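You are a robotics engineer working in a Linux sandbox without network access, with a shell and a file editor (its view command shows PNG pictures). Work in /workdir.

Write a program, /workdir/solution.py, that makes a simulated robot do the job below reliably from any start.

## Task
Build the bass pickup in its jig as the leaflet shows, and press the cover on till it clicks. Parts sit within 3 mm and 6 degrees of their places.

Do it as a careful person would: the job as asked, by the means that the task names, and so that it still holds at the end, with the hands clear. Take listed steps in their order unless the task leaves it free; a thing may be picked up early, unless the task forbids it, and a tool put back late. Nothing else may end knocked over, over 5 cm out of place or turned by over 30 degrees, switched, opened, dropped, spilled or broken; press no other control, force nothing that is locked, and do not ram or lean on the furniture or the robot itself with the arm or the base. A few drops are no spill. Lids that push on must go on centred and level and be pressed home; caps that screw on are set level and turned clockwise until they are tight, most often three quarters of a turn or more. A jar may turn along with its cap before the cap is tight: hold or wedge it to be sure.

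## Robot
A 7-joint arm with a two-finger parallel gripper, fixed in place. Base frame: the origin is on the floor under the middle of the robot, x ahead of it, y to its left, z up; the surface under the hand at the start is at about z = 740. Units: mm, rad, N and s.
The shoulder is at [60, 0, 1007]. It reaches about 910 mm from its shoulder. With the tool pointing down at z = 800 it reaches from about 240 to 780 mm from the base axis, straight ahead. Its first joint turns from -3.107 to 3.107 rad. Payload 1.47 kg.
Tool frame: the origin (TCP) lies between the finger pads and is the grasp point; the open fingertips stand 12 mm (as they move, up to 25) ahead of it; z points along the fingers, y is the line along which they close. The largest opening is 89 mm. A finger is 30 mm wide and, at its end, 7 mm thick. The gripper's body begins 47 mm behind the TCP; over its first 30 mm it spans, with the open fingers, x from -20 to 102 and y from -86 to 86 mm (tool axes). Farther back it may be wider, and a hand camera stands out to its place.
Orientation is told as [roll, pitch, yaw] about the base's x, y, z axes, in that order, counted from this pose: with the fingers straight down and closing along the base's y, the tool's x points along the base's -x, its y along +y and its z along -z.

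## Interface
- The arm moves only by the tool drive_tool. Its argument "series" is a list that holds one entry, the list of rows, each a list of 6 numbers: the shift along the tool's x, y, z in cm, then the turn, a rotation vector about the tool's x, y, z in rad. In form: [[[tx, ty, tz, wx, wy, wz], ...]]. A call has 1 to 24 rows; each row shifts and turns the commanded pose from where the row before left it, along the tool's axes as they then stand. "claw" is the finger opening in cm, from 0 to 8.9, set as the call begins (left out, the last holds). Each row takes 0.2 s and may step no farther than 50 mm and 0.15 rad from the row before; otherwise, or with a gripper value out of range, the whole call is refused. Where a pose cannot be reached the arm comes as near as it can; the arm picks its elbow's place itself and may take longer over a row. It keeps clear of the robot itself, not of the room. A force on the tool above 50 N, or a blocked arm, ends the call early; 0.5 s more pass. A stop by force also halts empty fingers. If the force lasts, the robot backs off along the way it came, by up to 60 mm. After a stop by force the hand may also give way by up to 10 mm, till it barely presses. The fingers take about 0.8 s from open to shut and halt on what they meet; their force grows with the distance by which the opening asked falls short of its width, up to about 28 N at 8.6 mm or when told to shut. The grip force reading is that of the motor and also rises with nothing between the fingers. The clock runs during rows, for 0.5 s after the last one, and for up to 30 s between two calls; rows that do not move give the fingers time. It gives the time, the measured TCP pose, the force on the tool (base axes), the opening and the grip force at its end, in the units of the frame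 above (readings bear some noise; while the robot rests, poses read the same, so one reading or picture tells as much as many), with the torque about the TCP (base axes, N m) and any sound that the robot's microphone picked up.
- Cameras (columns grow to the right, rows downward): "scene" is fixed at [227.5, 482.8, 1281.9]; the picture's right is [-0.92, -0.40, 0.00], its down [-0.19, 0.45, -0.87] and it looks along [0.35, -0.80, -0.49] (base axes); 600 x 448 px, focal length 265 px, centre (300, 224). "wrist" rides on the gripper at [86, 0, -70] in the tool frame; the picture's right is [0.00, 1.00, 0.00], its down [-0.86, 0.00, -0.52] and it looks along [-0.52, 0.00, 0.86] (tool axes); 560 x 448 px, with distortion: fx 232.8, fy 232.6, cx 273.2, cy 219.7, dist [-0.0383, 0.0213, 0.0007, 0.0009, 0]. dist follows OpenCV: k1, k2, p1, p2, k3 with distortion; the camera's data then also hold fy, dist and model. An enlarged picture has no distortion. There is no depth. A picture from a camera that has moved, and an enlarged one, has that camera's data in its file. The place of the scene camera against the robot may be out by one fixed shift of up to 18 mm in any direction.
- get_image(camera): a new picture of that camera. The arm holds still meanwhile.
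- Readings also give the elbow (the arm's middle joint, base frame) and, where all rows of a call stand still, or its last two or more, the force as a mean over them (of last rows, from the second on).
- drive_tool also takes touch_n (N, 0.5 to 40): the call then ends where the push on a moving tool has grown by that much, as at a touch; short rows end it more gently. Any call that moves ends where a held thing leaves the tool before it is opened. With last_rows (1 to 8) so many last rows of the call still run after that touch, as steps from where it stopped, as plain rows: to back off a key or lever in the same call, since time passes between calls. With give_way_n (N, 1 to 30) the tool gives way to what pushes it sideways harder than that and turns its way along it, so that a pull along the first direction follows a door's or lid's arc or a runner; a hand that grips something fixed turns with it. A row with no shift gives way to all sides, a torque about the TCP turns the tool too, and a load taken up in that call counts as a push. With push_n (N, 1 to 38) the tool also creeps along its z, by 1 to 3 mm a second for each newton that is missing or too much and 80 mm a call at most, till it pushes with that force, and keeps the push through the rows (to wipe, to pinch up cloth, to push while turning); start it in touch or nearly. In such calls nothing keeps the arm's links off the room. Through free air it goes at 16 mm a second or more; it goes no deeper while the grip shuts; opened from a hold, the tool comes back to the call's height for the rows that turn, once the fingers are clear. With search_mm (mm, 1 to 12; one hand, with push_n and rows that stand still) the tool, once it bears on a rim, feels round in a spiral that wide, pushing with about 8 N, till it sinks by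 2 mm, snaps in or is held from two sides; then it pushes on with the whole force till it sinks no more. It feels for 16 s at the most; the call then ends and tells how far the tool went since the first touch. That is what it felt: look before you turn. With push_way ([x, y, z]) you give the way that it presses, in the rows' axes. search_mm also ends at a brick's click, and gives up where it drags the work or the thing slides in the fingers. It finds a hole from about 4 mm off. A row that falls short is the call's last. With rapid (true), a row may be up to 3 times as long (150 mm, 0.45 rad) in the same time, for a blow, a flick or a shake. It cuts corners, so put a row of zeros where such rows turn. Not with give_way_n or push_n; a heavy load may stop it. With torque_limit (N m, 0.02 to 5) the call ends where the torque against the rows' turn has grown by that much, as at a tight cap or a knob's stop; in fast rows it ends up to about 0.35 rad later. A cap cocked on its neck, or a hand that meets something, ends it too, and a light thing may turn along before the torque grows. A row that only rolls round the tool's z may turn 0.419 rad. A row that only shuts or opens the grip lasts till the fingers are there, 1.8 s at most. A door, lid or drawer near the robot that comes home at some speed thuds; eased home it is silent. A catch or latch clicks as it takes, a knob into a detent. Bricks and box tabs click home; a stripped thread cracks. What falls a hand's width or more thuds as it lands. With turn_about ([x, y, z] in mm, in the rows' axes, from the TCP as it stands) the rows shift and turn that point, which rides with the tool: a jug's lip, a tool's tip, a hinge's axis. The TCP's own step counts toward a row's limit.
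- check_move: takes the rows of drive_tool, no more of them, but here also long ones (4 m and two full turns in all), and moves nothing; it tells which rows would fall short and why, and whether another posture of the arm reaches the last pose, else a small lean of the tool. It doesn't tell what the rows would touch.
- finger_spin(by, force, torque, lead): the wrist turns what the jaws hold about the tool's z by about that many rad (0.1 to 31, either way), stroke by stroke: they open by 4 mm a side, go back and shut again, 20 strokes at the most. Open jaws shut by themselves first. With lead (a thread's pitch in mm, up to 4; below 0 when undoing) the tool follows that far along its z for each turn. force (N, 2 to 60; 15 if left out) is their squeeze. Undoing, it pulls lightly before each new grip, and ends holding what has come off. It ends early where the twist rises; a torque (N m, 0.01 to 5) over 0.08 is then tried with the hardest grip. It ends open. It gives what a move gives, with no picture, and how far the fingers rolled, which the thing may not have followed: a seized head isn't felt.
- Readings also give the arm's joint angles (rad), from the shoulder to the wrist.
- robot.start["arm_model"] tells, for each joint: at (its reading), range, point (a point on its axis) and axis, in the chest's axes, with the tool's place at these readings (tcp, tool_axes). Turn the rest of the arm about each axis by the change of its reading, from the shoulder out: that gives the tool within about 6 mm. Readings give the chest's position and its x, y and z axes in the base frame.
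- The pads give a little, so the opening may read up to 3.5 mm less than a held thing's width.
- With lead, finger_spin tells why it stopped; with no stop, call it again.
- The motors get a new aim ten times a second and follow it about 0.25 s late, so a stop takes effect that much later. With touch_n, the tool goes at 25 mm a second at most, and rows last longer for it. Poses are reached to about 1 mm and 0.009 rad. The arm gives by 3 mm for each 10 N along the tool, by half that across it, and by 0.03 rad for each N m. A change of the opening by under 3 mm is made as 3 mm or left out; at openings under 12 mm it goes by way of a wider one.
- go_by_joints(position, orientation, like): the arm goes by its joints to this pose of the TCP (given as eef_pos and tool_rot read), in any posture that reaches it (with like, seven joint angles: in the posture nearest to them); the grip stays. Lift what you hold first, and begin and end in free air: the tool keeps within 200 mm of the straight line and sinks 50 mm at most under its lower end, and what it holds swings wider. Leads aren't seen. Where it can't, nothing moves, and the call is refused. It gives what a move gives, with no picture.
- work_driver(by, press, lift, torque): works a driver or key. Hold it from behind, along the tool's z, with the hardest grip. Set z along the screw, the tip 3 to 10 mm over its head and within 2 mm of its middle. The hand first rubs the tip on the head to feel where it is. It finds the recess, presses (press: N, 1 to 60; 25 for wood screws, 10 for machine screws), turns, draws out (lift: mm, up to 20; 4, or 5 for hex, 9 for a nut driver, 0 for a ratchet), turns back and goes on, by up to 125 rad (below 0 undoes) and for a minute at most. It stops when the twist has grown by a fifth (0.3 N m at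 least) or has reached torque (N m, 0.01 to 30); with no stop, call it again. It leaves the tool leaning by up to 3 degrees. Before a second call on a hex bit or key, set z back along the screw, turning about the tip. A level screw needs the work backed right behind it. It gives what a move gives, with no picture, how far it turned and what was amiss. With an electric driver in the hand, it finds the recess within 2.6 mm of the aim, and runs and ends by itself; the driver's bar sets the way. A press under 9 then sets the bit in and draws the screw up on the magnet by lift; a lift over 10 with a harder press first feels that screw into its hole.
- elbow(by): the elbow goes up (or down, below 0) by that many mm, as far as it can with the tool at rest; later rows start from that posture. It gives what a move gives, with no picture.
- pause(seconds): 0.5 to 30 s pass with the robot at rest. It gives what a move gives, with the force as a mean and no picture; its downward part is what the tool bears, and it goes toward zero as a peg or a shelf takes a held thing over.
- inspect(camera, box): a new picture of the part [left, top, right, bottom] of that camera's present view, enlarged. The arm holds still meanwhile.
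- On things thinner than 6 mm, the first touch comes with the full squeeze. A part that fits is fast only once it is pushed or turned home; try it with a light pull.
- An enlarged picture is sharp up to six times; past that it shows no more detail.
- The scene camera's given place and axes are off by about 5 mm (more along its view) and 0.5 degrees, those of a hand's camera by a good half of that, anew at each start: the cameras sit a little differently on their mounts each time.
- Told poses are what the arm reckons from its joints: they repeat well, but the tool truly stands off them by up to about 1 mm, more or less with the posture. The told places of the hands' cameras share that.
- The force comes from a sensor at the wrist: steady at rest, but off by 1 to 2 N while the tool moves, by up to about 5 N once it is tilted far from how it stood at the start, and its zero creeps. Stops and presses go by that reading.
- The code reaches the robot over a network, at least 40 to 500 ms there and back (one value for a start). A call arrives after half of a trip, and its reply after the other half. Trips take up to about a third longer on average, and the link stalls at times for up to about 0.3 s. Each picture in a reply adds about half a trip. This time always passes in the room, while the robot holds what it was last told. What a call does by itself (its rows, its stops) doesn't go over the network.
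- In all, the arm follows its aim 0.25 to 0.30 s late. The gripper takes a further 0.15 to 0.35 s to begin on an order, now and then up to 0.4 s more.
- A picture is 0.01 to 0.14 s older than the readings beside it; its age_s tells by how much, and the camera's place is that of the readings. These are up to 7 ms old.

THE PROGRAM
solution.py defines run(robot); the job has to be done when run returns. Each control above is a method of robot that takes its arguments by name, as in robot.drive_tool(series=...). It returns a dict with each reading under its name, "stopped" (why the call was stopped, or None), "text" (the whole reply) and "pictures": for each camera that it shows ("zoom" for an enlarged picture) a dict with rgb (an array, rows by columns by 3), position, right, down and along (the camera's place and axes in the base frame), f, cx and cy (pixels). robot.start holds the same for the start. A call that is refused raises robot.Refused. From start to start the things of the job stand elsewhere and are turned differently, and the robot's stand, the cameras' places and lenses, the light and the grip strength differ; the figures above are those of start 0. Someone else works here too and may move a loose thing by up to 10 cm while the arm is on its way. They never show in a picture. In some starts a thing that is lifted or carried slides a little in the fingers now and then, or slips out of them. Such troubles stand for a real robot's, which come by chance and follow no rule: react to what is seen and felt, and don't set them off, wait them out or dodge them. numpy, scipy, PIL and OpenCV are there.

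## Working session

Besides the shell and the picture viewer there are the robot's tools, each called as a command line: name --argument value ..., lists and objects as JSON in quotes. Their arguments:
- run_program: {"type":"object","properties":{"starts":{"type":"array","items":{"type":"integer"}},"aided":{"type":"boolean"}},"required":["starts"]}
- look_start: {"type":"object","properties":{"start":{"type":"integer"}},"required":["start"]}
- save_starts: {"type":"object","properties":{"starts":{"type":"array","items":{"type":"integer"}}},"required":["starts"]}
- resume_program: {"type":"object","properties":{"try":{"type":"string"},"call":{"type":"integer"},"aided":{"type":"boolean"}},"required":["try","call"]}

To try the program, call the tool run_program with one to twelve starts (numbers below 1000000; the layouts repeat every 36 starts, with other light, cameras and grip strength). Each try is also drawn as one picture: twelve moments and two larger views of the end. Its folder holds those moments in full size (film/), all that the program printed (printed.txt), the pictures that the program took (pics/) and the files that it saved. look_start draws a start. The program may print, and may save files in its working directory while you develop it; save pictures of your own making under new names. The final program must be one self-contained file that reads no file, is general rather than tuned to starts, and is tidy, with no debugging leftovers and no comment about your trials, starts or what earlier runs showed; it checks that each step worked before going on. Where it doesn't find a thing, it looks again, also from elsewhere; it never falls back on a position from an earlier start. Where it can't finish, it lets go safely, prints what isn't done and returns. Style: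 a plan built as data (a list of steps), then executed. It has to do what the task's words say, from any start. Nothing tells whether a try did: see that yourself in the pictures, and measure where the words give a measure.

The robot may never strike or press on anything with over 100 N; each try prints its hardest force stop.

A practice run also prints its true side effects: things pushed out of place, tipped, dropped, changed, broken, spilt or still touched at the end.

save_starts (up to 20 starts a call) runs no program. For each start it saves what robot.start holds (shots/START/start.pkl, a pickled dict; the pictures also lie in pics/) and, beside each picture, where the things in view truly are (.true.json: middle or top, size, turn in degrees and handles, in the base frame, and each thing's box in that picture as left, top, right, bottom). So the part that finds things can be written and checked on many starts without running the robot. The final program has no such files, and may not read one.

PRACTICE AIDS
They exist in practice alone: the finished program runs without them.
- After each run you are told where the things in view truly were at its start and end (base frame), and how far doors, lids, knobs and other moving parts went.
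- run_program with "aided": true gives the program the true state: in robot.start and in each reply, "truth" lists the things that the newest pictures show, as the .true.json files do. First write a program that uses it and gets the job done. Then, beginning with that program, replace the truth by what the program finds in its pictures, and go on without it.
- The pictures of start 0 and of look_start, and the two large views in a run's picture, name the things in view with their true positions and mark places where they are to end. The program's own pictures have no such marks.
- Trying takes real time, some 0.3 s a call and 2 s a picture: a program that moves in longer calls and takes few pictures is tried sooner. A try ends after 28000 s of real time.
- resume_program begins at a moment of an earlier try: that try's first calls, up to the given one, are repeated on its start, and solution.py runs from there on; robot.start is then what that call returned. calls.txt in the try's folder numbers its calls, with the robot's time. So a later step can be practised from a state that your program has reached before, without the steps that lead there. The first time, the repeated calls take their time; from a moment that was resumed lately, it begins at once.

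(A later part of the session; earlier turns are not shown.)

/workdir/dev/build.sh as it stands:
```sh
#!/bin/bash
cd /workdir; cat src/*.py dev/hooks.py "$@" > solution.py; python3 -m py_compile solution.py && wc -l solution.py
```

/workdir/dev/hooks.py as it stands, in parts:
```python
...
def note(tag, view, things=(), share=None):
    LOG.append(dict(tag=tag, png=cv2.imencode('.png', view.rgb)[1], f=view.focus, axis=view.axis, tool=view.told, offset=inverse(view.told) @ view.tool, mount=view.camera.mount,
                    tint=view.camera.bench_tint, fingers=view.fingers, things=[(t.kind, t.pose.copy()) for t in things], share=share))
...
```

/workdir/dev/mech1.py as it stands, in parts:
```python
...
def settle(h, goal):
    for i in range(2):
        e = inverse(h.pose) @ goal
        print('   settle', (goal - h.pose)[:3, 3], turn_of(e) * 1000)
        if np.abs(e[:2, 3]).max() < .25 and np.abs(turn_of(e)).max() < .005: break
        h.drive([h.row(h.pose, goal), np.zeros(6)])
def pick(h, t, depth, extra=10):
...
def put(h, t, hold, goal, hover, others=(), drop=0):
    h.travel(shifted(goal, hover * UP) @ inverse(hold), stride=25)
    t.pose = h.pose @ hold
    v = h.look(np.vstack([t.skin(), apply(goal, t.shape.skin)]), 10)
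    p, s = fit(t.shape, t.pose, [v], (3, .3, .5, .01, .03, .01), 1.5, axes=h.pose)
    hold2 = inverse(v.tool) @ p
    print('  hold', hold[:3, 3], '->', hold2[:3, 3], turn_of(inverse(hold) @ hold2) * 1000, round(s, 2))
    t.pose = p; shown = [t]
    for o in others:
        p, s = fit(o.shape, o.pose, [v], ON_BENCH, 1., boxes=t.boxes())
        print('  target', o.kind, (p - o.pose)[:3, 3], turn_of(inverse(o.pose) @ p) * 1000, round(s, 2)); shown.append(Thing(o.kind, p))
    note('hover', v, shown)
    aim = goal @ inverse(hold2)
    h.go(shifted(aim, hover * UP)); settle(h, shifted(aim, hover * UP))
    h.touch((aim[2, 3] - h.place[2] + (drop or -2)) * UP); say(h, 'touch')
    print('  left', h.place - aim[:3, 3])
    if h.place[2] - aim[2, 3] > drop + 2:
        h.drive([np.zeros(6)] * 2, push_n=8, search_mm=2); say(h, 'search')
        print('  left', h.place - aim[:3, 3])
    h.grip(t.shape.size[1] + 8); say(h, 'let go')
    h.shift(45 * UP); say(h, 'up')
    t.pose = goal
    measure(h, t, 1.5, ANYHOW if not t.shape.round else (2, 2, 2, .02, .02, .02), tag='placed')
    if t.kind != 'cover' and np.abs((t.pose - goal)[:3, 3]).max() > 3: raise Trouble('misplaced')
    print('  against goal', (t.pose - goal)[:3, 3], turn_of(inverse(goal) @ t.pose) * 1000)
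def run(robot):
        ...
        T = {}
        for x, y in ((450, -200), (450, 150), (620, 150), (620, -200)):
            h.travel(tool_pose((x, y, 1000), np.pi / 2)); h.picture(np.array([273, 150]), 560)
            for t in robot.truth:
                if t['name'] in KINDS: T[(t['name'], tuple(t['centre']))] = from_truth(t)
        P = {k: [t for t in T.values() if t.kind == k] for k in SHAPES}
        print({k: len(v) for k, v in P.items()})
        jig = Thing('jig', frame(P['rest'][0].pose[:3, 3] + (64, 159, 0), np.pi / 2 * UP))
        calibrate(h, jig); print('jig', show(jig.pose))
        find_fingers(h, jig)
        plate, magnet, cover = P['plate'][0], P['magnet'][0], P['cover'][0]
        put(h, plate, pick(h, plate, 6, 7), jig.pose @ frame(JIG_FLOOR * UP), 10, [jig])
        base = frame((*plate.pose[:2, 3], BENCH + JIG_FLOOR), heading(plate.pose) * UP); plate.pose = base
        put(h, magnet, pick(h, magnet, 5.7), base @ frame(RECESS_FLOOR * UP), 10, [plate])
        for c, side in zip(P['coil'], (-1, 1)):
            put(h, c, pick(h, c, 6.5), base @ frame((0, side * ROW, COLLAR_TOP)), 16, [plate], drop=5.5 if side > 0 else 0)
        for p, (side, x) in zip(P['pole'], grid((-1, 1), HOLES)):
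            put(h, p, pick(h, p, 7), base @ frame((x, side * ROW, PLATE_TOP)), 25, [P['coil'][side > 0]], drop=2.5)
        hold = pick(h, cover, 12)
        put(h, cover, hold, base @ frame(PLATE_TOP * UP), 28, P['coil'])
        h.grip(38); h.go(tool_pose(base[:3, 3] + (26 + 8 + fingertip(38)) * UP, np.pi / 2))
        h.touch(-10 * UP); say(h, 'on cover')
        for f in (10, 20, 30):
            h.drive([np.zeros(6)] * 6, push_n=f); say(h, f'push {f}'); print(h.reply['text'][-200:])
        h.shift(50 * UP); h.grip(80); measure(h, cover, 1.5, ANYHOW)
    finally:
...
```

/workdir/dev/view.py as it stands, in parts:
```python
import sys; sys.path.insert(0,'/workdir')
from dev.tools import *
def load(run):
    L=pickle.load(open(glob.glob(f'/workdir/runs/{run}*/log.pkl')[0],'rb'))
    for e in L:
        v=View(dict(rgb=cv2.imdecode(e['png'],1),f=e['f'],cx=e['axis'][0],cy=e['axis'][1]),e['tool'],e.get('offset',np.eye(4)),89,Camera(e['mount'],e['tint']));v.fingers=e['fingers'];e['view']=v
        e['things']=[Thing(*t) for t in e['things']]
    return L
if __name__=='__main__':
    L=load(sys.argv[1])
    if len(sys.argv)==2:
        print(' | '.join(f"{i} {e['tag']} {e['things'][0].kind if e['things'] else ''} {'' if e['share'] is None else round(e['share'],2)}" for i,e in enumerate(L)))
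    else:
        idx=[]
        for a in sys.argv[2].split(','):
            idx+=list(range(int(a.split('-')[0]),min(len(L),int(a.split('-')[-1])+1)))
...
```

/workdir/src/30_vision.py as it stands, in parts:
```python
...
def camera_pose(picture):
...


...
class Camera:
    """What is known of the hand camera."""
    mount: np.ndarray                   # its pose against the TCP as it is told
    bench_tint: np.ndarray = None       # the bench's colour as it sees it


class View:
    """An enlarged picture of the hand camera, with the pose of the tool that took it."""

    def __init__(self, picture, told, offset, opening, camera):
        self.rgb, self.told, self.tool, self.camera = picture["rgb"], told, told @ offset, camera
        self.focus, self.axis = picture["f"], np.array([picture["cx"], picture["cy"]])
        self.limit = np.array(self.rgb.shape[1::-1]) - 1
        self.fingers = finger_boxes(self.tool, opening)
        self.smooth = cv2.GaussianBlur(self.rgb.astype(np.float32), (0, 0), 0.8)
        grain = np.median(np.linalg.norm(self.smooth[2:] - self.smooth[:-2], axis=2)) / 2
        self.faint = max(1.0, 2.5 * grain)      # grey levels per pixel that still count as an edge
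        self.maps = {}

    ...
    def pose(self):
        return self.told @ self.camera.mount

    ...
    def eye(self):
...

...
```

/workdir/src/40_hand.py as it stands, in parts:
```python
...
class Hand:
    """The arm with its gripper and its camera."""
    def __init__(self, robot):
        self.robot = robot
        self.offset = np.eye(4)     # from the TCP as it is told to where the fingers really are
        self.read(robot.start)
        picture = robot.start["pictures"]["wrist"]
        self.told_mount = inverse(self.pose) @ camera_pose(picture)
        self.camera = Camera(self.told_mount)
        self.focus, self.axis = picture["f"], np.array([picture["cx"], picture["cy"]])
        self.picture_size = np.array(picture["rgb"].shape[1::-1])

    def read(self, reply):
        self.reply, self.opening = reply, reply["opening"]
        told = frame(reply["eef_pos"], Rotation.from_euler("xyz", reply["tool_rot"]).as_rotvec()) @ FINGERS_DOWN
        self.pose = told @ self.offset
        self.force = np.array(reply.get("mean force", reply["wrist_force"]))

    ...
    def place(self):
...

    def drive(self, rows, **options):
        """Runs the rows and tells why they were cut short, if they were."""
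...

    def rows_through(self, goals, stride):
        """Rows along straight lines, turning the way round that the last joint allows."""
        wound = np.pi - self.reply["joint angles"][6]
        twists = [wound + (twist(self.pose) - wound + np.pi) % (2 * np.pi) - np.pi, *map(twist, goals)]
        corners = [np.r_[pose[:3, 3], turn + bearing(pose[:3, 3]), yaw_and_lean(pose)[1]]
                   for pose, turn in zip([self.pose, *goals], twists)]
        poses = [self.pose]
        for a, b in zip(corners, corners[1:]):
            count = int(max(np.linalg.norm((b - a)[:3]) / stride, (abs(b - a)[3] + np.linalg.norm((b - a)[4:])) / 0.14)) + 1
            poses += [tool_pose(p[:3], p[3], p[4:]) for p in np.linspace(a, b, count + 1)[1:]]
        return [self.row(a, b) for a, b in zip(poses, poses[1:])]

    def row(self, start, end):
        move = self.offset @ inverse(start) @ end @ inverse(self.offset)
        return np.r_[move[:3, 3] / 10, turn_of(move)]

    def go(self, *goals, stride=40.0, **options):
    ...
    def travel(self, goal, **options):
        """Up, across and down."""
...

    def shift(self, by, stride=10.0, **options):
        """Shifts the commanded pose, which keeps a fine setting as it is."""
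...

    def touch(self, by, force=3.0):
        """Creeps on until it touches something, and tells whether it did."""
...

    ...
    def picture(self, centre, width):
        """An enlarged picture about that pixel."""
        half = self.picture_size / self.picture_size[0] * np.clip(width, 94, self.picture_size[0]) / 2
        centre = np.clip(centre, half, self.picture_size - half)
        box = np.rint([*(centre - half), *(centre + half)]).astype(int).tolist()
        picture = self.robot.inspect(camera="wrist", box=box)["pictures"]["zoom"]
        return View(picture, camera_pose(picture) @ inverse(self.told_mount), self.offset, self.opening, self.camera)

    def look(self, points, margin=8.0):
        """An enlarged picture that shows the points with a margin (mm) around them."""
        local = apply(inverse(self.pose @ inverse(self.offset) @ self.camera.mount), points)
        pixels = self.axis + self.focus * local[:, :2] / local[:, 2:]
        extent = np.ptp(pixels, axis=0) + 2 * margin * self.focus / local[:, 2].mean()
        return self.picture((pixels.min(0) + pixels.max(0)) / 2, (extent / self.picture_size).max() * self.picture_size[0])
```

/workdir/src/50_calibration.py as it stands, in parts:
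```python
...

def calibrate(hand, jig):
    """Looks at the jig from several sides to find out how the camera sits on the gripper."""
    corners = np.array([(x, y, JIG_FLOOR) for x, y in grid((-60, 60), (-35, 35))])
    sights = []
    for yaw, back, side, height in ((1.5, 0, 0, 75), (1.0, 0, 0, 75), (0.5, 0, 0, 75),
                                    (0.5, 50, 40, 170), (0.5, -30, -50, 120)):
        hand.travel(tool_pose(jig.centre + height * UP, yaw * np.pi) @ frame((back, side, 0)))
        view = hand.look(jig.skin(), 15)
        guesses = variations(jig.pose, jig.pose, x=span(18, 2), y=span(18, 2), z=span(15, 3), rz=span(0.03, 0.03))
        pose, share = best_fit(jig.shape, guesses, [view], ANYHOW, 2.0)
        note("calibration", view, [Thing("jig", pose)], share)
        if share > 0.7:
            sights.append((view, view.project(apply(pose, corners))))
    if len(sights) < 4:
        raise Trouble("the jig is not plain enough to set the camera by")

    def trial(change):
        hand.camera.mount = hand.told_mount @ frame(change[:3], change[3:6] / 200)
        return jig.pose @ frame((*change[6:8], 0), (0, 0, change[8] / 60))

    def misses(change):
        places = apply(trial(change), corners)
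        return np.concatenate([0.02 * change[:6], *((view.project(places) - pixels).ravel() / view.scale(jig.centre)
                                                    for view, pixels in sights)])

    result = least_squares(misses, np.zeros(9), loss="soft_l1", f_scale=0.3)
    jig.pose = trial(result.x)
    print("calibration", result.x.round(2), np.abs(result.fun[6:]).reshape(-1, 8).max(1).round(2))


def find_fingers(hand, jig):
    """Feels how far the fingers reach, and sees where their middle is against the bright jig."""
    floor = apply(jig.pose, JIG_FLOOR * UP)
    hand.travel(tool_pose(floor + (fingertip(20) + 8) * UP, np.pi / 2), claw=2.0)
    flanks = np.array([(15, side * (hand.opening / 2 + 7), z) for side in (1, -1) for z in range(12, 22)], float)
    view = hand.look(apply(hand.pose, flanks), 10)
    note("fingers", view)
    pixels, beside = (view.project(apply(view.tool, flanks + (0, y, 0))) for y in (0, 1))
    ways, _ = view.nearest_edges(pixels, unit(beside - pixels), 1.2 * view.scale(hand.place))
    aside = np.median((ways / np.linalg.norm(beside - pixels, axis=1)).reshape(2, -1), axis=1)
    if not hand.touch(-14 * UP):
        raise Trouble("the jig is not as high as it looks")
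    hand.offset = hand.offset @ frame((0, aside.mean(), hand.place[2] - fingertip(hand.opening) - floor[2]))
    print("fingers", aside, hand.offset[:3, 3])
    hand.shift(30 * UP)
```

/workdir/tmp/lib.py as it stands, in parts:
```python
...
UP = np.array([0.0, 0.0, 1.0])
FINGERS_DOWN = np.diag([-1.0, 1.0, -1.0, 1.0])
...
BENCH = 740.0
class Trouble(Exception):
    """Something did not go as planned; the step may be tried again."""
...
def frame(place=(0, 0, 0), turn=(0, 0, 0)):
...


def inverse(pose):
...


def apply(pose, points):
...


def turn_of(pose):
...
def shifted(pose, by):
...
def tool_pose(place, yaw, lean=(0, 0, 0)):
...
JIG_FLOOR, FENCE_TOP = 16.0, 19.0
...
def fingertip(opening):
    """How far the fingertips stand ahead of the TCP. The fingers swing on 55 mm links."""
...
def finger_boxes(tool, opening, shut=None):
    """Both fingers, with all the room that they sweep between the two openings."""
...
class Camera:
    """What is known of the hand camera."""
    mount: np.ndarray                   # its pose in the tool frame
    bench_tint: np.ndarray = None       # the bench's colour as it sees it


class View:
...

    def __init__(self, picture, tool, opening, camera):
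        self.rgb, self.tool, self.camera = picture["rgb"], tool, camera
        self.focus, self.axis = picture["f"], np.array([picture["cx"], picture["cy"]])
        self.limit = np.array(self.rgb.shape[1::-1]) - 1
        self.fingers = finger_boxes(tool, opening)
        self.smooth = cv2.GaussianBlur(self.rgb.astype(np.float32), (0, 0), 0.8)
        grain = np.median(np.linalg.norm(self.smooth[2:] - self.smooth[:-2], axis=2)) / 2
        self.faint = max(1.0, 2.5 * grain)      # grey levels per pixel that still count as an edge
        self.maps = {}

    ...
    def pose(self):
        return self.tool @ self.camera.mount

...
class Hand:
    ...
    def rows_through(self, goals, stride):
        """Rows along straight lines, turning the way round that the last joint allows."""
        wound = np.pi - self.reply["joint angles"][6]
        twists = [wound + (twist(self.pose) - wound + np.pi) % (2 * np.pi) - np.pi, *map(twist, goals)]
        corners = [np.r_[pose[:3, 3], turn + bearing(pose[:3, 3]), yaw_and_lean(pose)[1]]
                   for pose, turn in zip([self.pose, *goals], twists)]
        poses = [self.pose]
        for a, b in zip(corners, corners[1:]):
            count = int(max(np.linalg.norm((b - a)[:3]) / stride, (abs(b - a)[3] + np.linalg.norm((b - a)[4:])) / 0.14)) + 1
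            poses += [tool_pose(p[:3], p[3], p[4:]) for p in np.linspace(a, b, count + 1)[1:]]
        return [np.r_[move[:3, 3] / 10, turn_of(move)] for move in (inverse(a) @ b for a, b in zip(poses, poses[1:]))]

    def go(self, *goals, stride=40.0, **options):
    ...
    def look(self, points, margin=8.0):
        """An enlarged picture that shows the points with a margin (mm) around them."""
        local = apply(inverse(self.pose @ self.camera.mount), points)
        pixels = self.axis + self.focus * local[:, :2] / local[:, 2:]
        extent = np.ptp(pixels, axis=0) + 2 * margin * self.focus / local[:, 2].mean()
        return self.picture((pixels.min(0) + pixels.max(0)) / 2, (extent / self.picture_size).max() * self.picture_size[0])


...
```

```bash
cd /workdir && head -150 runs/011_start6/printed.txt | cut -c1-150 | grep -v "lift:\|up:\|settle"; python3 dev/view.py 011;  python3 dev/view.py 011 7,8,10,11,13,14,16,17,18,19,20,22
```

```text
{'jig': 0, 'plate': 1, 'magnet': 1, 'coil': 2, 'cover': 1, 'pole': 8, 'stand': 1, 'rest': 1}
calibration [-1.87 -1.81 -7.56 -0.71 -0.18  0.08  0.57  0.17 -0.02] [0.25 0.27 0.31 0.32 0.65]
jig [545.83 -50.43 740.  ] yaw 90.0 tilt 0.0
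fingers [-0.22 -0.92] [ 0.   -0.57 -0.39]
  look plate [ 366.67 -178.3   740.35] yaw 11.5 tilt 0.0 0.93
[27] down: [ 367.42 -177.96  761.19] ypr [  2.   0. 203.] F [-0.2  0.2  0.5] open 60.8 | stopped in row 18: the force on the tool changed by as much  
[28] grip: [ 367.82 -178.06  762.49] ypr [  0.   0. 203.] F [-0.01 -0.37  2.16] open 54.0 | None {}
  hold [ 1.17  0.   22.15] -> [ 0.8  -1.9  21.82] [-1.74  3.04  3.4 ] 0.42
  target jig [-0.37  0.05  0.2 ] [ 0.43  2.35 -0.1 ] 0.78
[35] touch: [543.87 -50.3  781.69] ypr [   4.    0. 1569.] F [0.1 0.3 0.2] open 54.0 | stopped in row 7: the force on the tool changed by as much a {}
  left [-0.1  -0.61  3.86]
[36] search: [546.67 -50.   778.5 ] ypr [  -7.   -2. 1578.] F [1.97 0.67 7.32] open 54.0 | stopped in row 2: it sank and bears again, or is held from 
  left [ 2.69 -0.3   0.67]
[37] let go: [546.67 -50.1  778.5 ] ypr [  -7.   -2. 1578.] F [0.45 0.15 0.11] open 62.0 | None {}
  placed plate [545.32 -51.   755.95] yaw 90.0 tilt 0.0 0.8
  against goal [-0.51 -0.57 -0.05] [ 0.4   0.01 -0.14]
  look magnet [417.8   51.33 739.93] yaw -106.0 tilt 0.0 0.9
[43] down: [418.75  51.14 766.69] ypr [   4.   -4. 1293.] F [0.2 0.  0.1] open 22.0 | None {}
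[44] grip: [418.75  51.24 766.89] ypr [   4.   -4. 1293.] F [0.29 0.06 0.12] open 12.0 | None {}
  hold [ 0.29  0.   26.97] -> [-0.28 -1.7  26.95] [-2.51  1.22 -6.78] 0.4
  target plate [-0.21  0.09  0.26] [-0.15  0.47 -0.1 ] 0.84
[51] touch: [544.67 -51.9  786.39] ypr [   5.   -5. 1578.] F [0.1 0.3 0.4] open 12.0 | stopped in row 9: the force on the tool changed by as much a {}
  left [ 0.98 -0.58  1.44]
[52] let go: [544.87 -51.9  786.39] ypr [   5.   -7. 1578.] F [0.34 0.18 0.02] open 20.0 | None {}
  placed magnet [542.9  -50.59 757.97] yaw 90.1 tilt 11.5 0.94
  against goal [-2.42  0.41 -0.03] [200.01  -9.18   4.01]
  look coil [ 601.65 -291.68  740.05] yaw 68.2 tilt 0.0 0.93
[58] down: [ 601.93 -290.91  771.59] ypr [   0.    2. 1189.] F [ 0.2  0.1 -0.1] open 32.0 | None {}
[59] grip: [ 601.93 -290.91  771.69] ypr [   0.    2. 1189.] F [0.07 0.1  0.12] open 22.0 | None {}
  hold [ 0.76  0.   31.64] -> [ 1.04 -1.07 30.79] [-7.22  7.37  0.9 ] 0.37
  target plate [ 0.01 -0.1  -0.01] [-0.08  0.15 -0.47] 0.64
[66] touch: [556.97 -50.7  808.89] ypr [   4.   -5. 1571.] F [ 0.3 -0.3  0.5] open 22.0 | stopped in row 5: the force on the tool changed by as much a
  left [ 0.75 -0.51 12.09]
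[67] search: [559.07 -50.   798.19] ypr [   0.    7. 1562.] F [0.56 0.07 3.72] open 22.0 | stopped in row 2: it sank and bears again, or is held from 
  left [2.85 0.19 1.39]
[68] let go: [559.07 -50.   798.09] ypr [   0.    7. 1562.] F [0.23 0.08 0.16] open 31.2 | None {}
  placed coil [557.28 -50.8  766.03] yaw 89.9 tilt 2.0 0.93
  against goal [0.22 0.21 0.03] [34.28  1.32 -0.47]
  look coil [ 673.95 -281.74  739.8 ] yaw -86.9 tilt 0.0 0.91
[74] down: [ 674.27 -282.97  771.49] ypr [   0.   -5. 1625.] F [0.1 0.  0.1] open 31.2 | None {}
[75] grip: [ 674.27 -282.87  771.69] ypr [   0.   -3. 1625.] F [ 0.19 -0.04  0.32] open 22.0 | None {}
  hold [-1.05  0.   31.89] -> [-1.62 -0.68 31.65] [-8.5   0.98  1.17] 0.52
  target plate [ 0.06 -0.16  0.04] [-0.    0.1   0.27] 0.4
[82] touch: [533.58 -52.5  809.09] ypr [  14.   -7. 1576.] F [ 0.1 -0.1 -0.1] open 22.0 | stopped in row 6: the force on the tool changed by as much a
  left [ 0.42  0.14 11.43]
[83] search: [534.76 -51.01 803.71] ypr [ -23.    5. 1551.] F [-0.44  0.26  7.07] open 22.0 | None {}
  left [1.61 1.63 6.05]
[84] let go: [534.56 -50.91 803.91] ypr [ -23.    5. 1553.] F [ 0.15 -0.09  0.09] open 31.2 | None {}
  placed coil [534.63 -49.75 767.86] yaw 89.7 tilt 8.8 0.93
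  against goal [1.06 1.24 1.86] [-152.81   -1.07   -5.53]
  look pole [ 468.07 -107.03  740.09] yaw 33.5 tilt 0.0 0.85
[90] down: [ 468.77 -107.3   780.2 ] ypr [  -5.    4. 1571.] F [0.2 0.  0.2] open 19.2 | None {}
[91] grip: [ 468.77 -107.3   780.2 ] ypr [  -5.    4. 1571.] F [0.08 0.01 0.22] open 9.2 | None {}
  hold [-0.43  0.   40.1 ] -> [-0.77 -1.36 39.57] [-5.38  7.9   0.6 ] 0.57
  target coil [ 0.4  -0.1   0.01] [-0.   -0.36 -9.61] 0.31
[98] touch: [556.37 -80.5  818.79] ypr [   4.   -9. 1569.] F [0.2 0.1 0.8] open 9.2 | stopped in row 6: the force on the tool changed by as much a {}
  left [ 0.47  0.08 19.22]
[99] search: [555.27 -82.42 817.9 ] ypr [  -7.  -14. 1552.] F [-0.15  0.02  7.76] open 9.2 | None {}
  left [-0.64 -1.83 18.32]
[100] let go: [555.17 -82.32 818.1 ] ypr [  -7.  -12. 1548.] F [-0.01 -0.15  0.07] open 17.2 | None {}
  placed pole [555.17 -81.59 760.44] yaw 90.0 tilt 0.3 0.26
  against goal [-1.88 -2.08  0.44] [-2.84  3.33  0.05]
  look pole [713.34 -37.17 740.03] yaw -81.7 tilt 0.0 0.89
[106] down: [712.67 -36.7  781.59] ypr [   2.   -2. 1574.] F [ 0.   0.  -0.2] open 20.0 | None {}
[107] grip: [712.67 -36.7  781.69] ypr [   2.   -2. 1574.] F [ 0.1   0.02 -0.02] open 9.6 | None {}
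  hold [ 0.56  0.   41.66] -> [-0.03 -1.44 41.5 ] [-6.63  6.31  1.74] 0.48
  target coil [ 0.42 -0.52  0.06] [-0.09  0.   -2.21] 0.78
[112] touch: [556.27 -60.3  819.39] ypr [   2.   -2. 1566.] F [ 0.   0.  -0.1] open 9.6 | stopped in row 8: the force on the tool changed by as much a
  left [ 0.38  0.49 17.88]
[113] search: [556.67 -60.61 803.7 ] ypr [  -7.   -3. 1562.] F [2.65 0.36 7.26] open 9.6 | None {}
  left [0.78 0.19 2.19]
[114] let go: [556.97 -60.71 803.9 ] ypr [  -9.   -3. 1562.] F [1.75 0.07 0.43] open 17.2 | None {}
  placed pole [556.47 -59.65 759.34] yaw 90.0 tilt 0.3 0.56
  against goal [-0.59  0.86 -0.66] [5.26 1.69 0.17]
  look pole [ 628.41 -112.61  740.05] yaw -35.9 tilt 0.0 0.91
[120] down: [ 627.67 -112.1   779.99] ypr [   0.    4. 1571.] F [ 0.2 -0.3  0.2] open 20.0 | None {}
[121] grip: [ 627.77 -112.1   780.09] ypr [   0.    4. 1571.] F [ 0.26 -0.28  0.27] open 9.6 | None {}
  hold [ 0.35  0.   40.05] -> [ 0.36 -0.98 39.66] [ 5.86  6.1  -0.52] 0.5
  target coil [-0.52 -0.08 -0.02] [-0.1   0.5  12.81] 0.69
[128] touch: [555.67 -41.6  819.  ] ypr [  -9.    0. 1571.] F [0.1 0.1 0.1] open 9.6 | stopped in row 7: the force on the tool changed by as much a {}
  left [-0.19 -0.21 19.34]
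[129] search: [558.27 -39.4  803.9 ] ypr [  -5.    0. 1573.] F [ 0.19 -0.05  6.11] open 9.6 | stopped in row 2: it sank and bears again, or is held fr
  left [2.41 1.99 4.24]
[130] let go: [558.67 -39.5  804.2 ] ypr [  -7.    0. 1572.] F [ 1.31 -0.03  0.7 ] open 16.8 | None {}
  placed pole [557.13 -40.4  760.09] yaw 90.0 tilt 0.2 0.64
  against goal [0.06 1.1  0.09] [ 2.27  1.99 -0.01]
  look pole [689.65 168.8  740.06] yaw 168.2 tilt 0.0 0.92
[136] down: [689.57 168.5  782.19] ypr [   0.    1. 1573.] F [ 0.1 -0.1  0. ] open 20.0 | None {}
[137] grip: [689.57 168.5  782.19] ypr [   0.    1. 1573.] F [ 0.14  0.04 -0.08] open 9.6 | None {}
  hold [-0.34  0.   42.13] -> [-0.39 -1.33 41.75] [-6.61 17.04  0.11] 0.58
  target coil [-0.54  0.33  0.1 ] [-0.12  0.19  7.9 ] 0.69
[144] touch: [556.17 -23.91 821.19] ypr [   7.  -17. 1567.] F [ 0.3 -0.3  0.3] open 9.6 | stopped in row 6: the force on the tool changed by as much a
  left [ 0.15 -0.3  19.45]
[145] search: [558.97 -21.91 803.89] ypr [   7.  -16. 1566.] F [-0.1  -0.08  6.13] open 9.6 | stopped in row 2: it sank and bears again, or is held fr
  left [2.95 1.7  2.15]
[146] let go: [559.37 -21.91 804.29] ypr [   5.  -16. 1566.] F [ 1.27 -0.03  0.48] open 18.0 | None {}
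  placed pole [557.11 -22.27 760.55] yaw 90.0 tilt 0.2 0.61
  against goal [0.03 0.23 0.55] [2.6  1.83 0.11]
  look pole [372.34 -44.76 740.13] yaw 142.6 tilt 0.0 0.86
[152] down: [373.37 -44.6  781.49] ypr [   0.    5. 1574.] F [ 0.5  0.1 -0.1] open 18.0 | None {}
[153] grip: [373.27 -44.6  781.39] ypr [   0.    5. 1574.] F [ 0.34  0.14 -0.06] open 9.6 | None {}
  hold [-0.05  0.   41.27] -> [-0.08 -0.77 41.02] [-1.54  9.97  0.48] 0.62
  target coil [-0.56 -0.38  0.07] [ 0.04 -0.81  5.14] 0.72
[160] touch: [533.57 -79.91 805.89] ypr [   0.   -9. 1567.] F [1.  0.5 0.8] open 9.2 | stopped in row 17: the force on the tool changed by as much  {}
  left [0.72 0.07 4.88]
[161] search: [533.27 -79.82 803.7 ] ypr [  -9.   -9. 1546.] F [1.33 0.86 7.56] open 9.2 | None {}
  left [0.42 0.16 2.68]
[162] let go: [533.17 -79.92 804.  ] ypr [  -9.   -9. 1546.] F [0.52 0.1  0.3 ] open 17.2 | None {}
  placed pole [532.83 -79.35 760.11] yaw 90.0 tilt 0.1 0.57
  against goal [-0.72  0.14  0.11] [ 2.12  1.17 -0.08]
  look pole [ 576.95 -171.53  740.08] yaw 67.0 tilt 0.0 0.87
[168] down: [ 577.47 -170.5   779.99] ypr [   7.   -2. 1570.] F [ 0.4  0.2 -0.2] open 20.0 | None {}
[169] grip: [ 577.37 -170.4   779.99] ypr [   3.    7. 1571.] F [ 0.47  0.18 -0.14] open 9.6 | None {}
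  hold [ 0.86  0.   39.92] -> [ 0.5  -0.91 39.46] [-1.42 14.81  0.52] 0.54
0 calibration jig 0.85 | 1 calibration jig 0.91 | 2 calibration jig 0.9 | 3 calibration jig 0.93 | 4 calibration jig 0.95 | 5 fingers   | 6 look plate 0.93 | 7 hover plate  | 8 placed plate 0.8 | 9 look magnet 0.9 | 10 hover magnet  | 11 placed magnet 0.94 | 12 look coil 0.93 | 13 hover coil  | 14 placed coil 0.93 | 15 look coil 0.91 | 16 hover coil  | 17 placed coil 0.93 | 18 look pole 0.85 | 19 hover pole  | 20 placed pole 0.26 | 21 look pole 0.89 | 22 hover pole  | 23 placed pole 0.56 | 24 look pole 0.91 | 25 hover pole  | 26 placed pole 0.64 | 27 look pole 0.92 | 28 hover pole  | 29 placed pole 0.61 | 30 look pole 0.86 | 31 hover pole  | 32 placed pole 0.57 | 33 look pole 0.87 | 34 hover pole  | 35 placed pole 0.58 | 36 look pole 0.84 | 37 hover pole  | 38 placed pole 0.59 | 39 look pole 0.91
```

View /workdir/tmp/a.png

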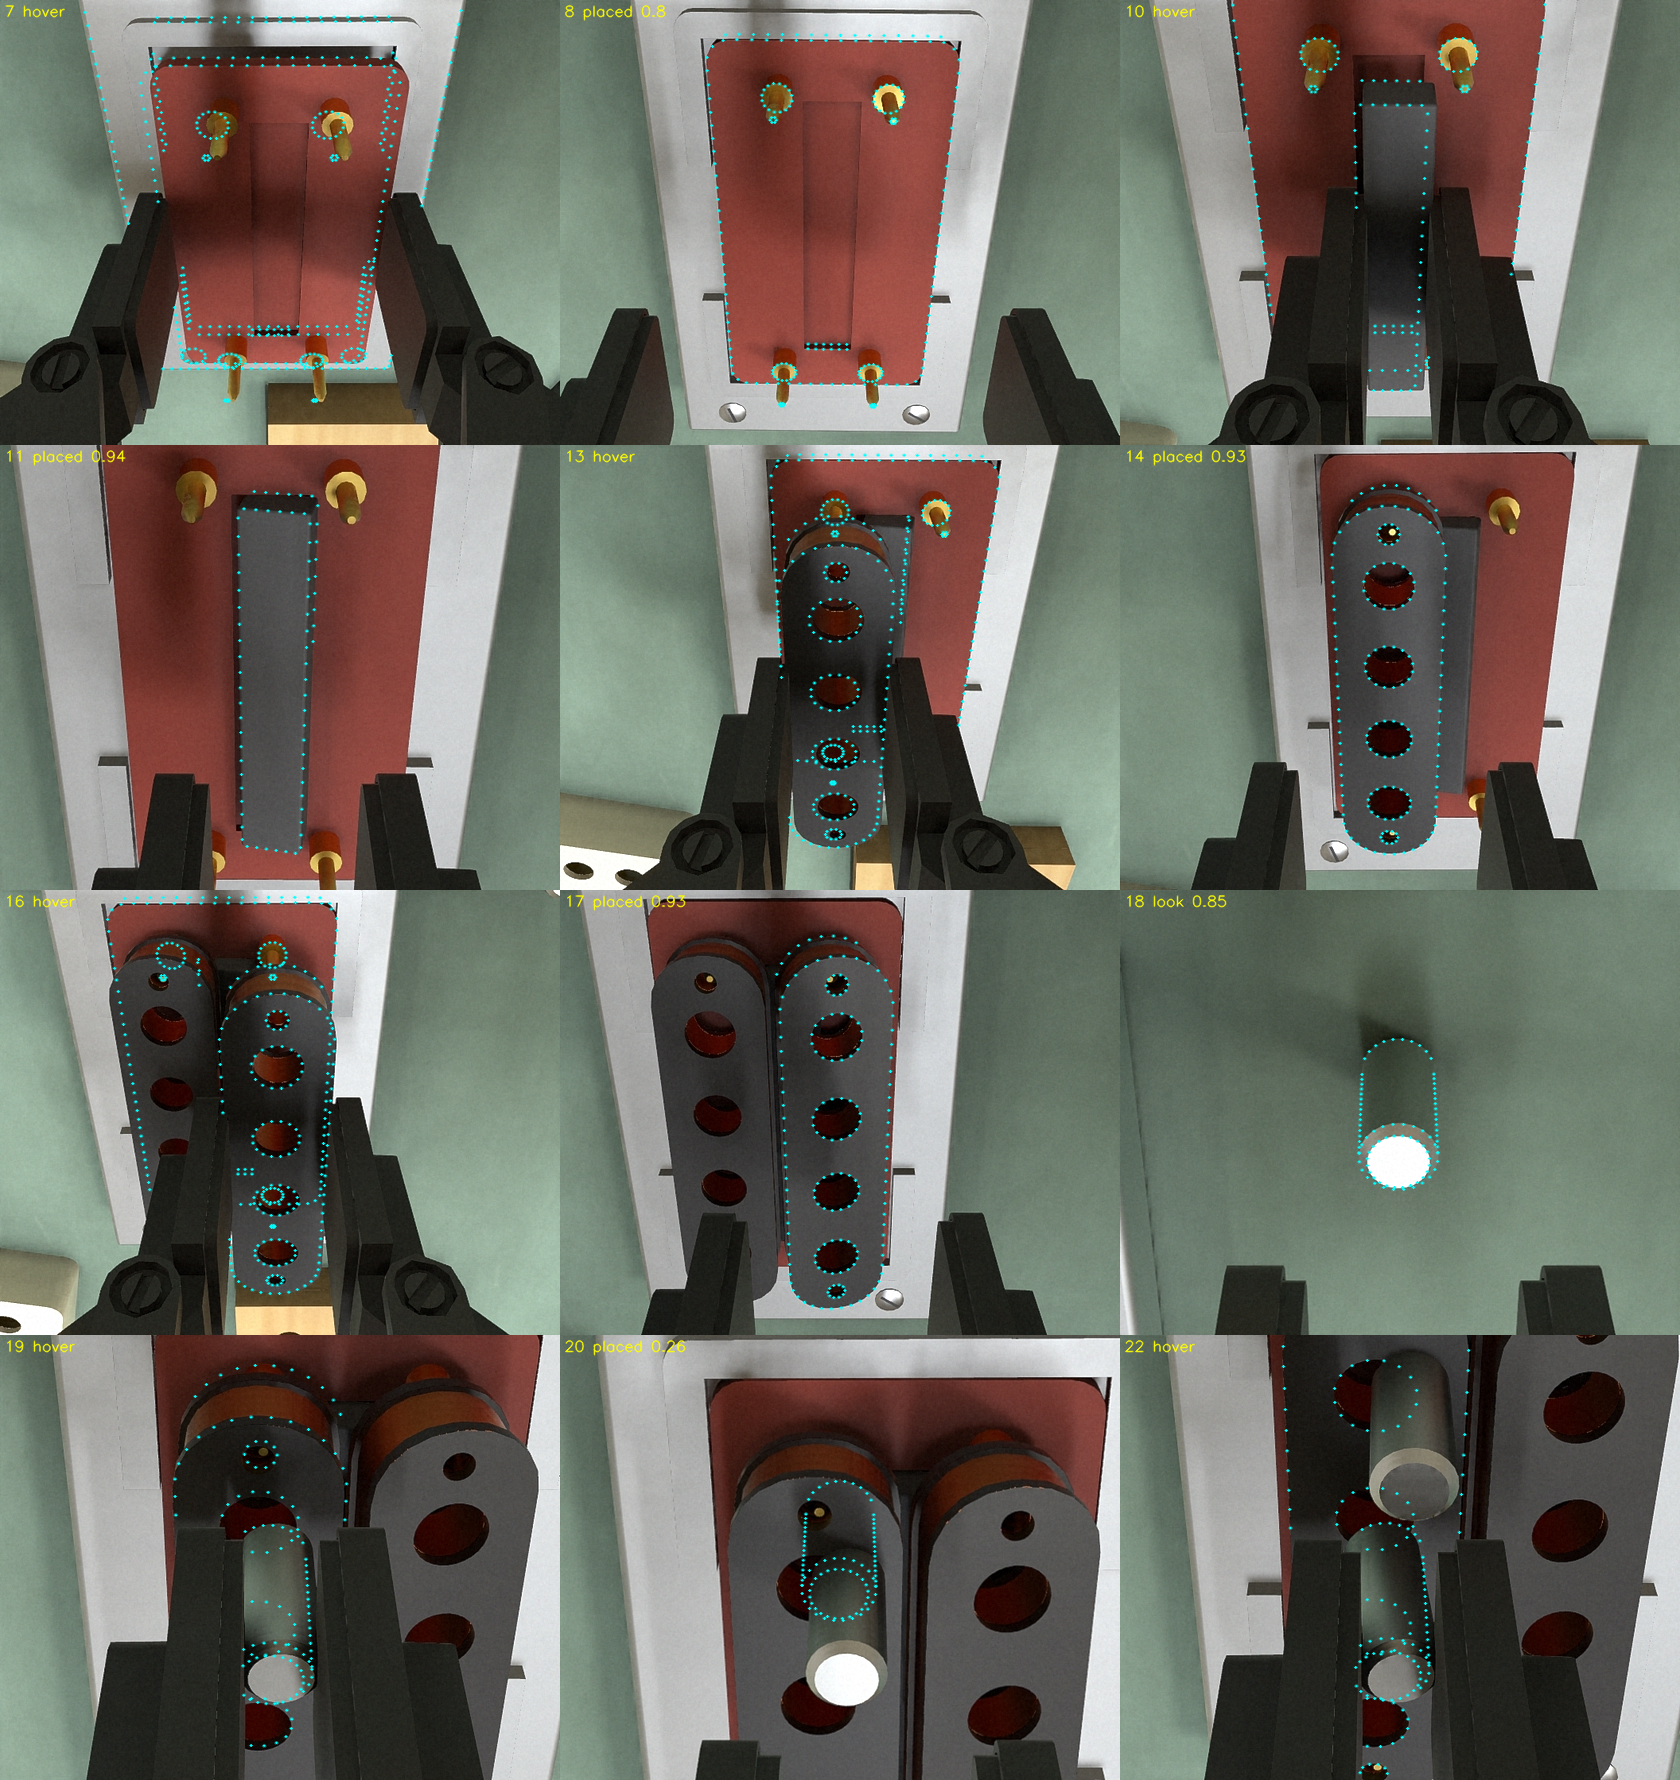

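```bash
cd /workdir && cat > dev/probe1.py <<'E'
def run(robot):
    h = Hand(robot)
    print('start', h.told_mount[:3,3], turn_of(h.told_mount)*1000, robot.start['pictures']['wrist']['position'], robot.start['eef_pos'])
    for p,yaw in (((450,-200,950),1.57),((600,0,860),1.57),((600,0,860),4.7),((400,200,860),3)):
        h.travel(tool_pose(p,yaw))
        a=h.pose.copy()
        o=robot.inspect(camera='wrist',box=[200,160,340,272]); m=inverse(a)@camera_pose(o['pictures']['zoom'])
        h.drive([np.zeros(6)])
        print(m[:3,3],turn_of(m)*1000,'drift',(h.pose-a)[:3,3], o['pictures']['zoom'].get('age_s'))
    o=robot.get_image(camera='wrist'); m=inverse(h.pose)@camera_pose(o['pictures']['wrist']); print('get',m[:3,3],turn_of(m)*1000, list(o))
E
dev/build.sh dev/probe1.py
```

```text
674 solution.py
```

run_program --starts '[6,8]' --aided true

```text
start 6: the program ran to its end; ended at 19 s after 13 calls; force stops 0; side effects: none; picture: runs/012_start6/film.png
truly, at the start (base frame, mm): pickup base plate middle [368.0, -178.0, 751.0], turned 12.0 degrees; ceramic bar magnet middle [419.0, 52.0, 744.0], turned -106.0 degrees; wound bass coil middle [603.0, -291.0, 746.0], turned 68.0 degrees; wound bass coil middle [675.0, -281.0, 746.0], turned -87.0 degrees; steel pole piece middle [469.0, -107.0, 751.0], turned 40.0 degrees; steel pole piece middle [715.0, -37.0, 751.0], turned -81.0 degrees; steel pole piece middle [630.0, -112.0, 751.0], turned -29.0 degrees; steel pole piece middle [691.0, 169.0, 751.0], turned -179.0 degrees; steel pole piece middle [374.0, -44.0, 751.0], turned 141.0 degrees; steel pole piece middle [578.0, -171.0, 751.0], turned 65.0 degrees; steel pole piece middle [314.0, 55.0, 751.0], turned 13.0 degrees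; steel pole piece middle [696.0, -88.0, 751.0], turned 119.0 degrees; bass pickup cover middle [666.0, 68.0, 751.0], turned 167.0 degrees; plate rest middle [482.0, -210.0, 745.0], turned -90.0 degrees
truly, at the end (base frame, mm): pickup base plate middle [368.0, -178.0, 751.0], turned 12.0 degrees; ceramic bar magnet middle [419.0, 52.0, 744.0], turned -106.0 degrees; steel pole piece middle [374.0, -44.0, 751.0], turned 141.0 degrees; steel pole piece middle [314.0, 55.0, 751.0], turned 13.0 degrees; bass pickup cover middle [666.0, 68.0, 751.0], turned 167.0 degrees; pole piece stand middle [507.0, 135.0, 748.0], turned -90.0 degrees; brass tuner nut middle [638.0, 480.0, 763.0], turned -90.0 degrees; plate rest middle [482.0, -210.0, 745.0], turned -90.0 degrees
start [ 86.9   -0.76 -69.4 ] [-424.65 -426.3  1526.31] [ 201.1 -244.2 1082.5] [288.0, -243.3, 1013.1]
[ 86.94   0.89 -69.32] [-423.9  -425.54 1528.76] drift [-0.3 -0.1  0.1] 0.042
[ 87.06   0.66 -69.68] [-424.63 -423.93 1527.9 ] drift [ 0.  -0.1  0. ] 0.036
[ 85.53  -0.58 -69.29] [-427.42 -427.28 1527.5 ] drift [ 0.  -0.1  0. ] 0.049
[ 85.64   0.76 -69.1 ] [-425.65 -425.2  1527.57] drift [0.3 0.  0. ] 0.04
get [ 85.55   0.77 -69.1 ] [-425.64 -425.67 1526.95] ['stopped', 'text', 'taken', 'truth', 'pictures']

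start 8: the program ran to its end; ended at 18 s after 13 calls; force stops 0; side effects: none; picture: runs/012_start8/film.png
truly, at the start (base frame, mm): pickup base plate middle [685.0, -7.0, 751.0], turned 71.0 degrees; ceramic bar magnet middle [405.0, -76.0, 744.0], turned -45.0 degrees; wound bass coil middle [558.0, -255.0, 746.0], turned -84.0 degrees; wound bass coil middle [635.0, -322.0, 746.0], turned -27.0 degrees; steel pole piece middle [333.0, 55.0, 751.0], turned 36.0 degrees; steel pole piece middle [619.0, 32.0, 751.0], turned 44.0 degrees; steel pole piece middle [424.0, 227.0, 751.0], turned -136.0 degrees; steel pole piece middle [666.0, -172.0, 751.0], turned -131.0 degrees; steel pole piece middle [413.0, 125.0, 751.0], turned 167.0 degrees; steel pole piece middle [681.0, -243.0, 751.0], turned -159.0 degrees; steel pole piece middle [599.0, 209.0, 751.0], turned 132.0 degrees; steel pole piece middle [421.0, -218.0, 751.0], turned 116.0 degrees; bass pickup cover middle [647.0, 102.0, 751.0], turned -173.0 degrees; pole piece stand middle [507.0, 85.0, 748.0], turned -90.0 degrees; plate rest middle [482.0, -260.0, 745.0], turned -90.0 degrees
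truly, at the end (base frame, mm): pickup base plate middle [685.0, -7.0, 751.0], turned 71.0 degrees; ceramic bar magnet middle [405.0, -76.0, 744.0], turned -45.0 degrees; wound bass coil middle [558.0, -255.0, 746.0], turned -84.0 degrees; wound bass coil middle [635.0, -322.0, 746.0], turned -27.0 degrees; steel pole piece middle [333.0, 55.0, 751.0], turned 36.0 degrees; steel pole piece middle [424.0, 227.0, 751.0], turned -136.0 degrees; steel pole piece middle [413.0, 125.0, 751.0], turned 167.0 degrees; bass pickup cover middle [647.0, 102.0, 751.0], turned -173.0 degrees; pole piece stand middle [507.0, 85.0, 748.0], turned -90.0 degrees; washer peg board middle [617.0, 530.0, 751.0], turned -90.0 degrees
start [ 86.    -0.83 -69.3 ] [-427.06 -426.58 1528.76] [ 372.4  -67.3 1086.7] [458.4, -66.3, 1017.4]
[ 86.99  -0.49 -69.36] [-425.56 -426.91 1527.45] drift [0.  0.1 0. ] 0.033
[ 87.26  -0.22 -69.27] [-425.13 -426.51 1527.74] drift [-0.1 -0.2  0.2] 0.046
[ 85.52   0.38 -69.5 ] [-425.54 -425.44 1528.33] drift [-0.1 -0.1 -0.2] 0.035
[ 86.58   0.81 -69.7 ] [-425.64 -425.08 1529.27] drift [ 0.3 -0.1  0.1] 0.019
get [ 86.58   0.81 -69.7 ] [-425.49 -425.1  1528.96] ['stopped', 'text', 'taken', 'truth', 'pictures']
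```

```bash
cd /workdir && python3 - <<'E'
from dev.sub import sub
f='src/40_hand.py'
sub(f,"        self.offset = np.eye(4)     # from the TCP as it is told to where the fingers really are\n","        self.rise = 0.0         # added to the told height, so that the bench is felt at BENCH\n")
sub(f,"""        told = frame(reply["eef_pos"], Rotation.from_euler("xyz", reply["tool_rot"]).as_rotvec()) @ FINGERS_DOWN
        self.pose = told @ self.offset
""","""        turn = Rotation.from_euler("xyz", reply["tool_rot"]).as_rotvec()
        self.pose = frame(reply["eef_pos"] + self.rise * UP, turn) @ FINGERS_DOWN
""")
sub(f,"""        return [self.row(a, b) for a, b in zip(poses, poses[1:])]

    def row(self, start, end):
        move = self.offset @ inverse(start) @ end @ inverse(self.offset)
        return np.r_[move[:3, 3] / 10, turn_of(move)]
""","""        return [np.r_[move[:3, 3] / 10, turn_of(move)] for move in (inverse(a) @ b for a, b in zip(poses, poses[1:]))]
""")
sub(f,"""camera_pose(picture) @ inverse(self.told_mount), self.offset, self.opening""","""self.pose, self.opening""")
sub(f,"""        picture = self.robot.inspect(camera="wrist", box=box)["pictures"]["zoom"]
        return View(picture, self.pose,""","""        return View(self.robot.inspect(camera="wrist", box=box)["pictures"]["zoom"], self.pose,""")
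sub(f,"inverse(self.pose @ inverse(self.offset) @ self.camera.mount)","inverse(self.pose @ self.camera.mount)")
f='src/30_vision.py'
sub(f,"mount: np.ndarray                   # its pose against the TCP as it is told","mount: np.ndarray                   # its pose in the tool frame")
sub(f,"""    def __init__(self, picture, told, offset, opening, camera):
        self.rgb, self.told, self.tool, self.camera = picture["rgb"], told, told @ offset, camera""","""    def __init__(self, picture, tool, opening, camera):
        self.rgb, self.tool, self.camera = picture["rgb"], tool, camera""")
sub(f,"finger_boxes(self.tool, opening)","finger_boxes(tool, opening)")
sub(f,"return self.told @ self.camera.mount","return self.tool @ self.camera.mount")
sub('dev/hooks.py',"tool=view.told, offset=inverse(view.told) @ view.tool,","tool=view.tool,")
sub('dev/view.py',"e['tool'],e.get('offset',np.eye(4)),89,","e['tool'],89,")
s=open('src/50_calibration.py').read()
s=s[:s.index('def find_fingers')].rstrip()+'\n'
s=s.replace('''def calibrate(''','''def feel_height(hand, jig):
    """Touches the jig's floor with the fingertips."""
    floor = apply(jig.pose, JIG_FLOOR * UP)
    hand.travel(tool_pose(floor + (fingertip(0) + 12) * UP, np.pi / 2), claw=0)
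    if not hand.touch(-24 * UP):
        raise Trouble("the jig is not where it seems to be")
    hand.rise += floor[2] + fingertip(0) - hand.place[2]
    print("rise", hand.rise)
    hand.shift(40 * UP, claw=8.9)


def calibrate(''').replace("((1.5, 0, 0, 75), (1.0, 0, 0, 75), (0.5, 0, 0, 75),\n                                    (0.5, 50, 40, 170), (0.5, -30, -50, 120))","((0.5, 0, 0, 75), (1.0, 0, 0, 75), (1.5, 0, 0, 75),\n                                    (0.5, 50, 40, 170), (0.5, -30, -50, 120))")
open('src/50_calibration.py','w').write(s)
f='dev/mech1.py'
sub(f,"        find_fingers(h, jig)\n","")
sub(f,"calibrate(h, jig);","feel_height(h, jig); calibrate(h, jig);")
sub(f,"h.drive([h.row(h.pose, goal), np.zeros(6)])","h.drive([np.r_[e[:3, 3] / 10, turn_of(e)], np.zeros(6)])")
sub(f,"drop + 2","drop + (2 if drop else 0.8)")
sub(f,"pick(h, p, 7)","pick(h, p, 9.5)")
sub(f,"drop=2.5","drop=5")
sub(f,"pick(h, c, 6.5)","pick(h, c, 7)")
sub(f,"; settle(h, shifted(aim, hover * UP))","")
E
dev/build.sh dev/mech1.py
```

```text
741 solution.py
```

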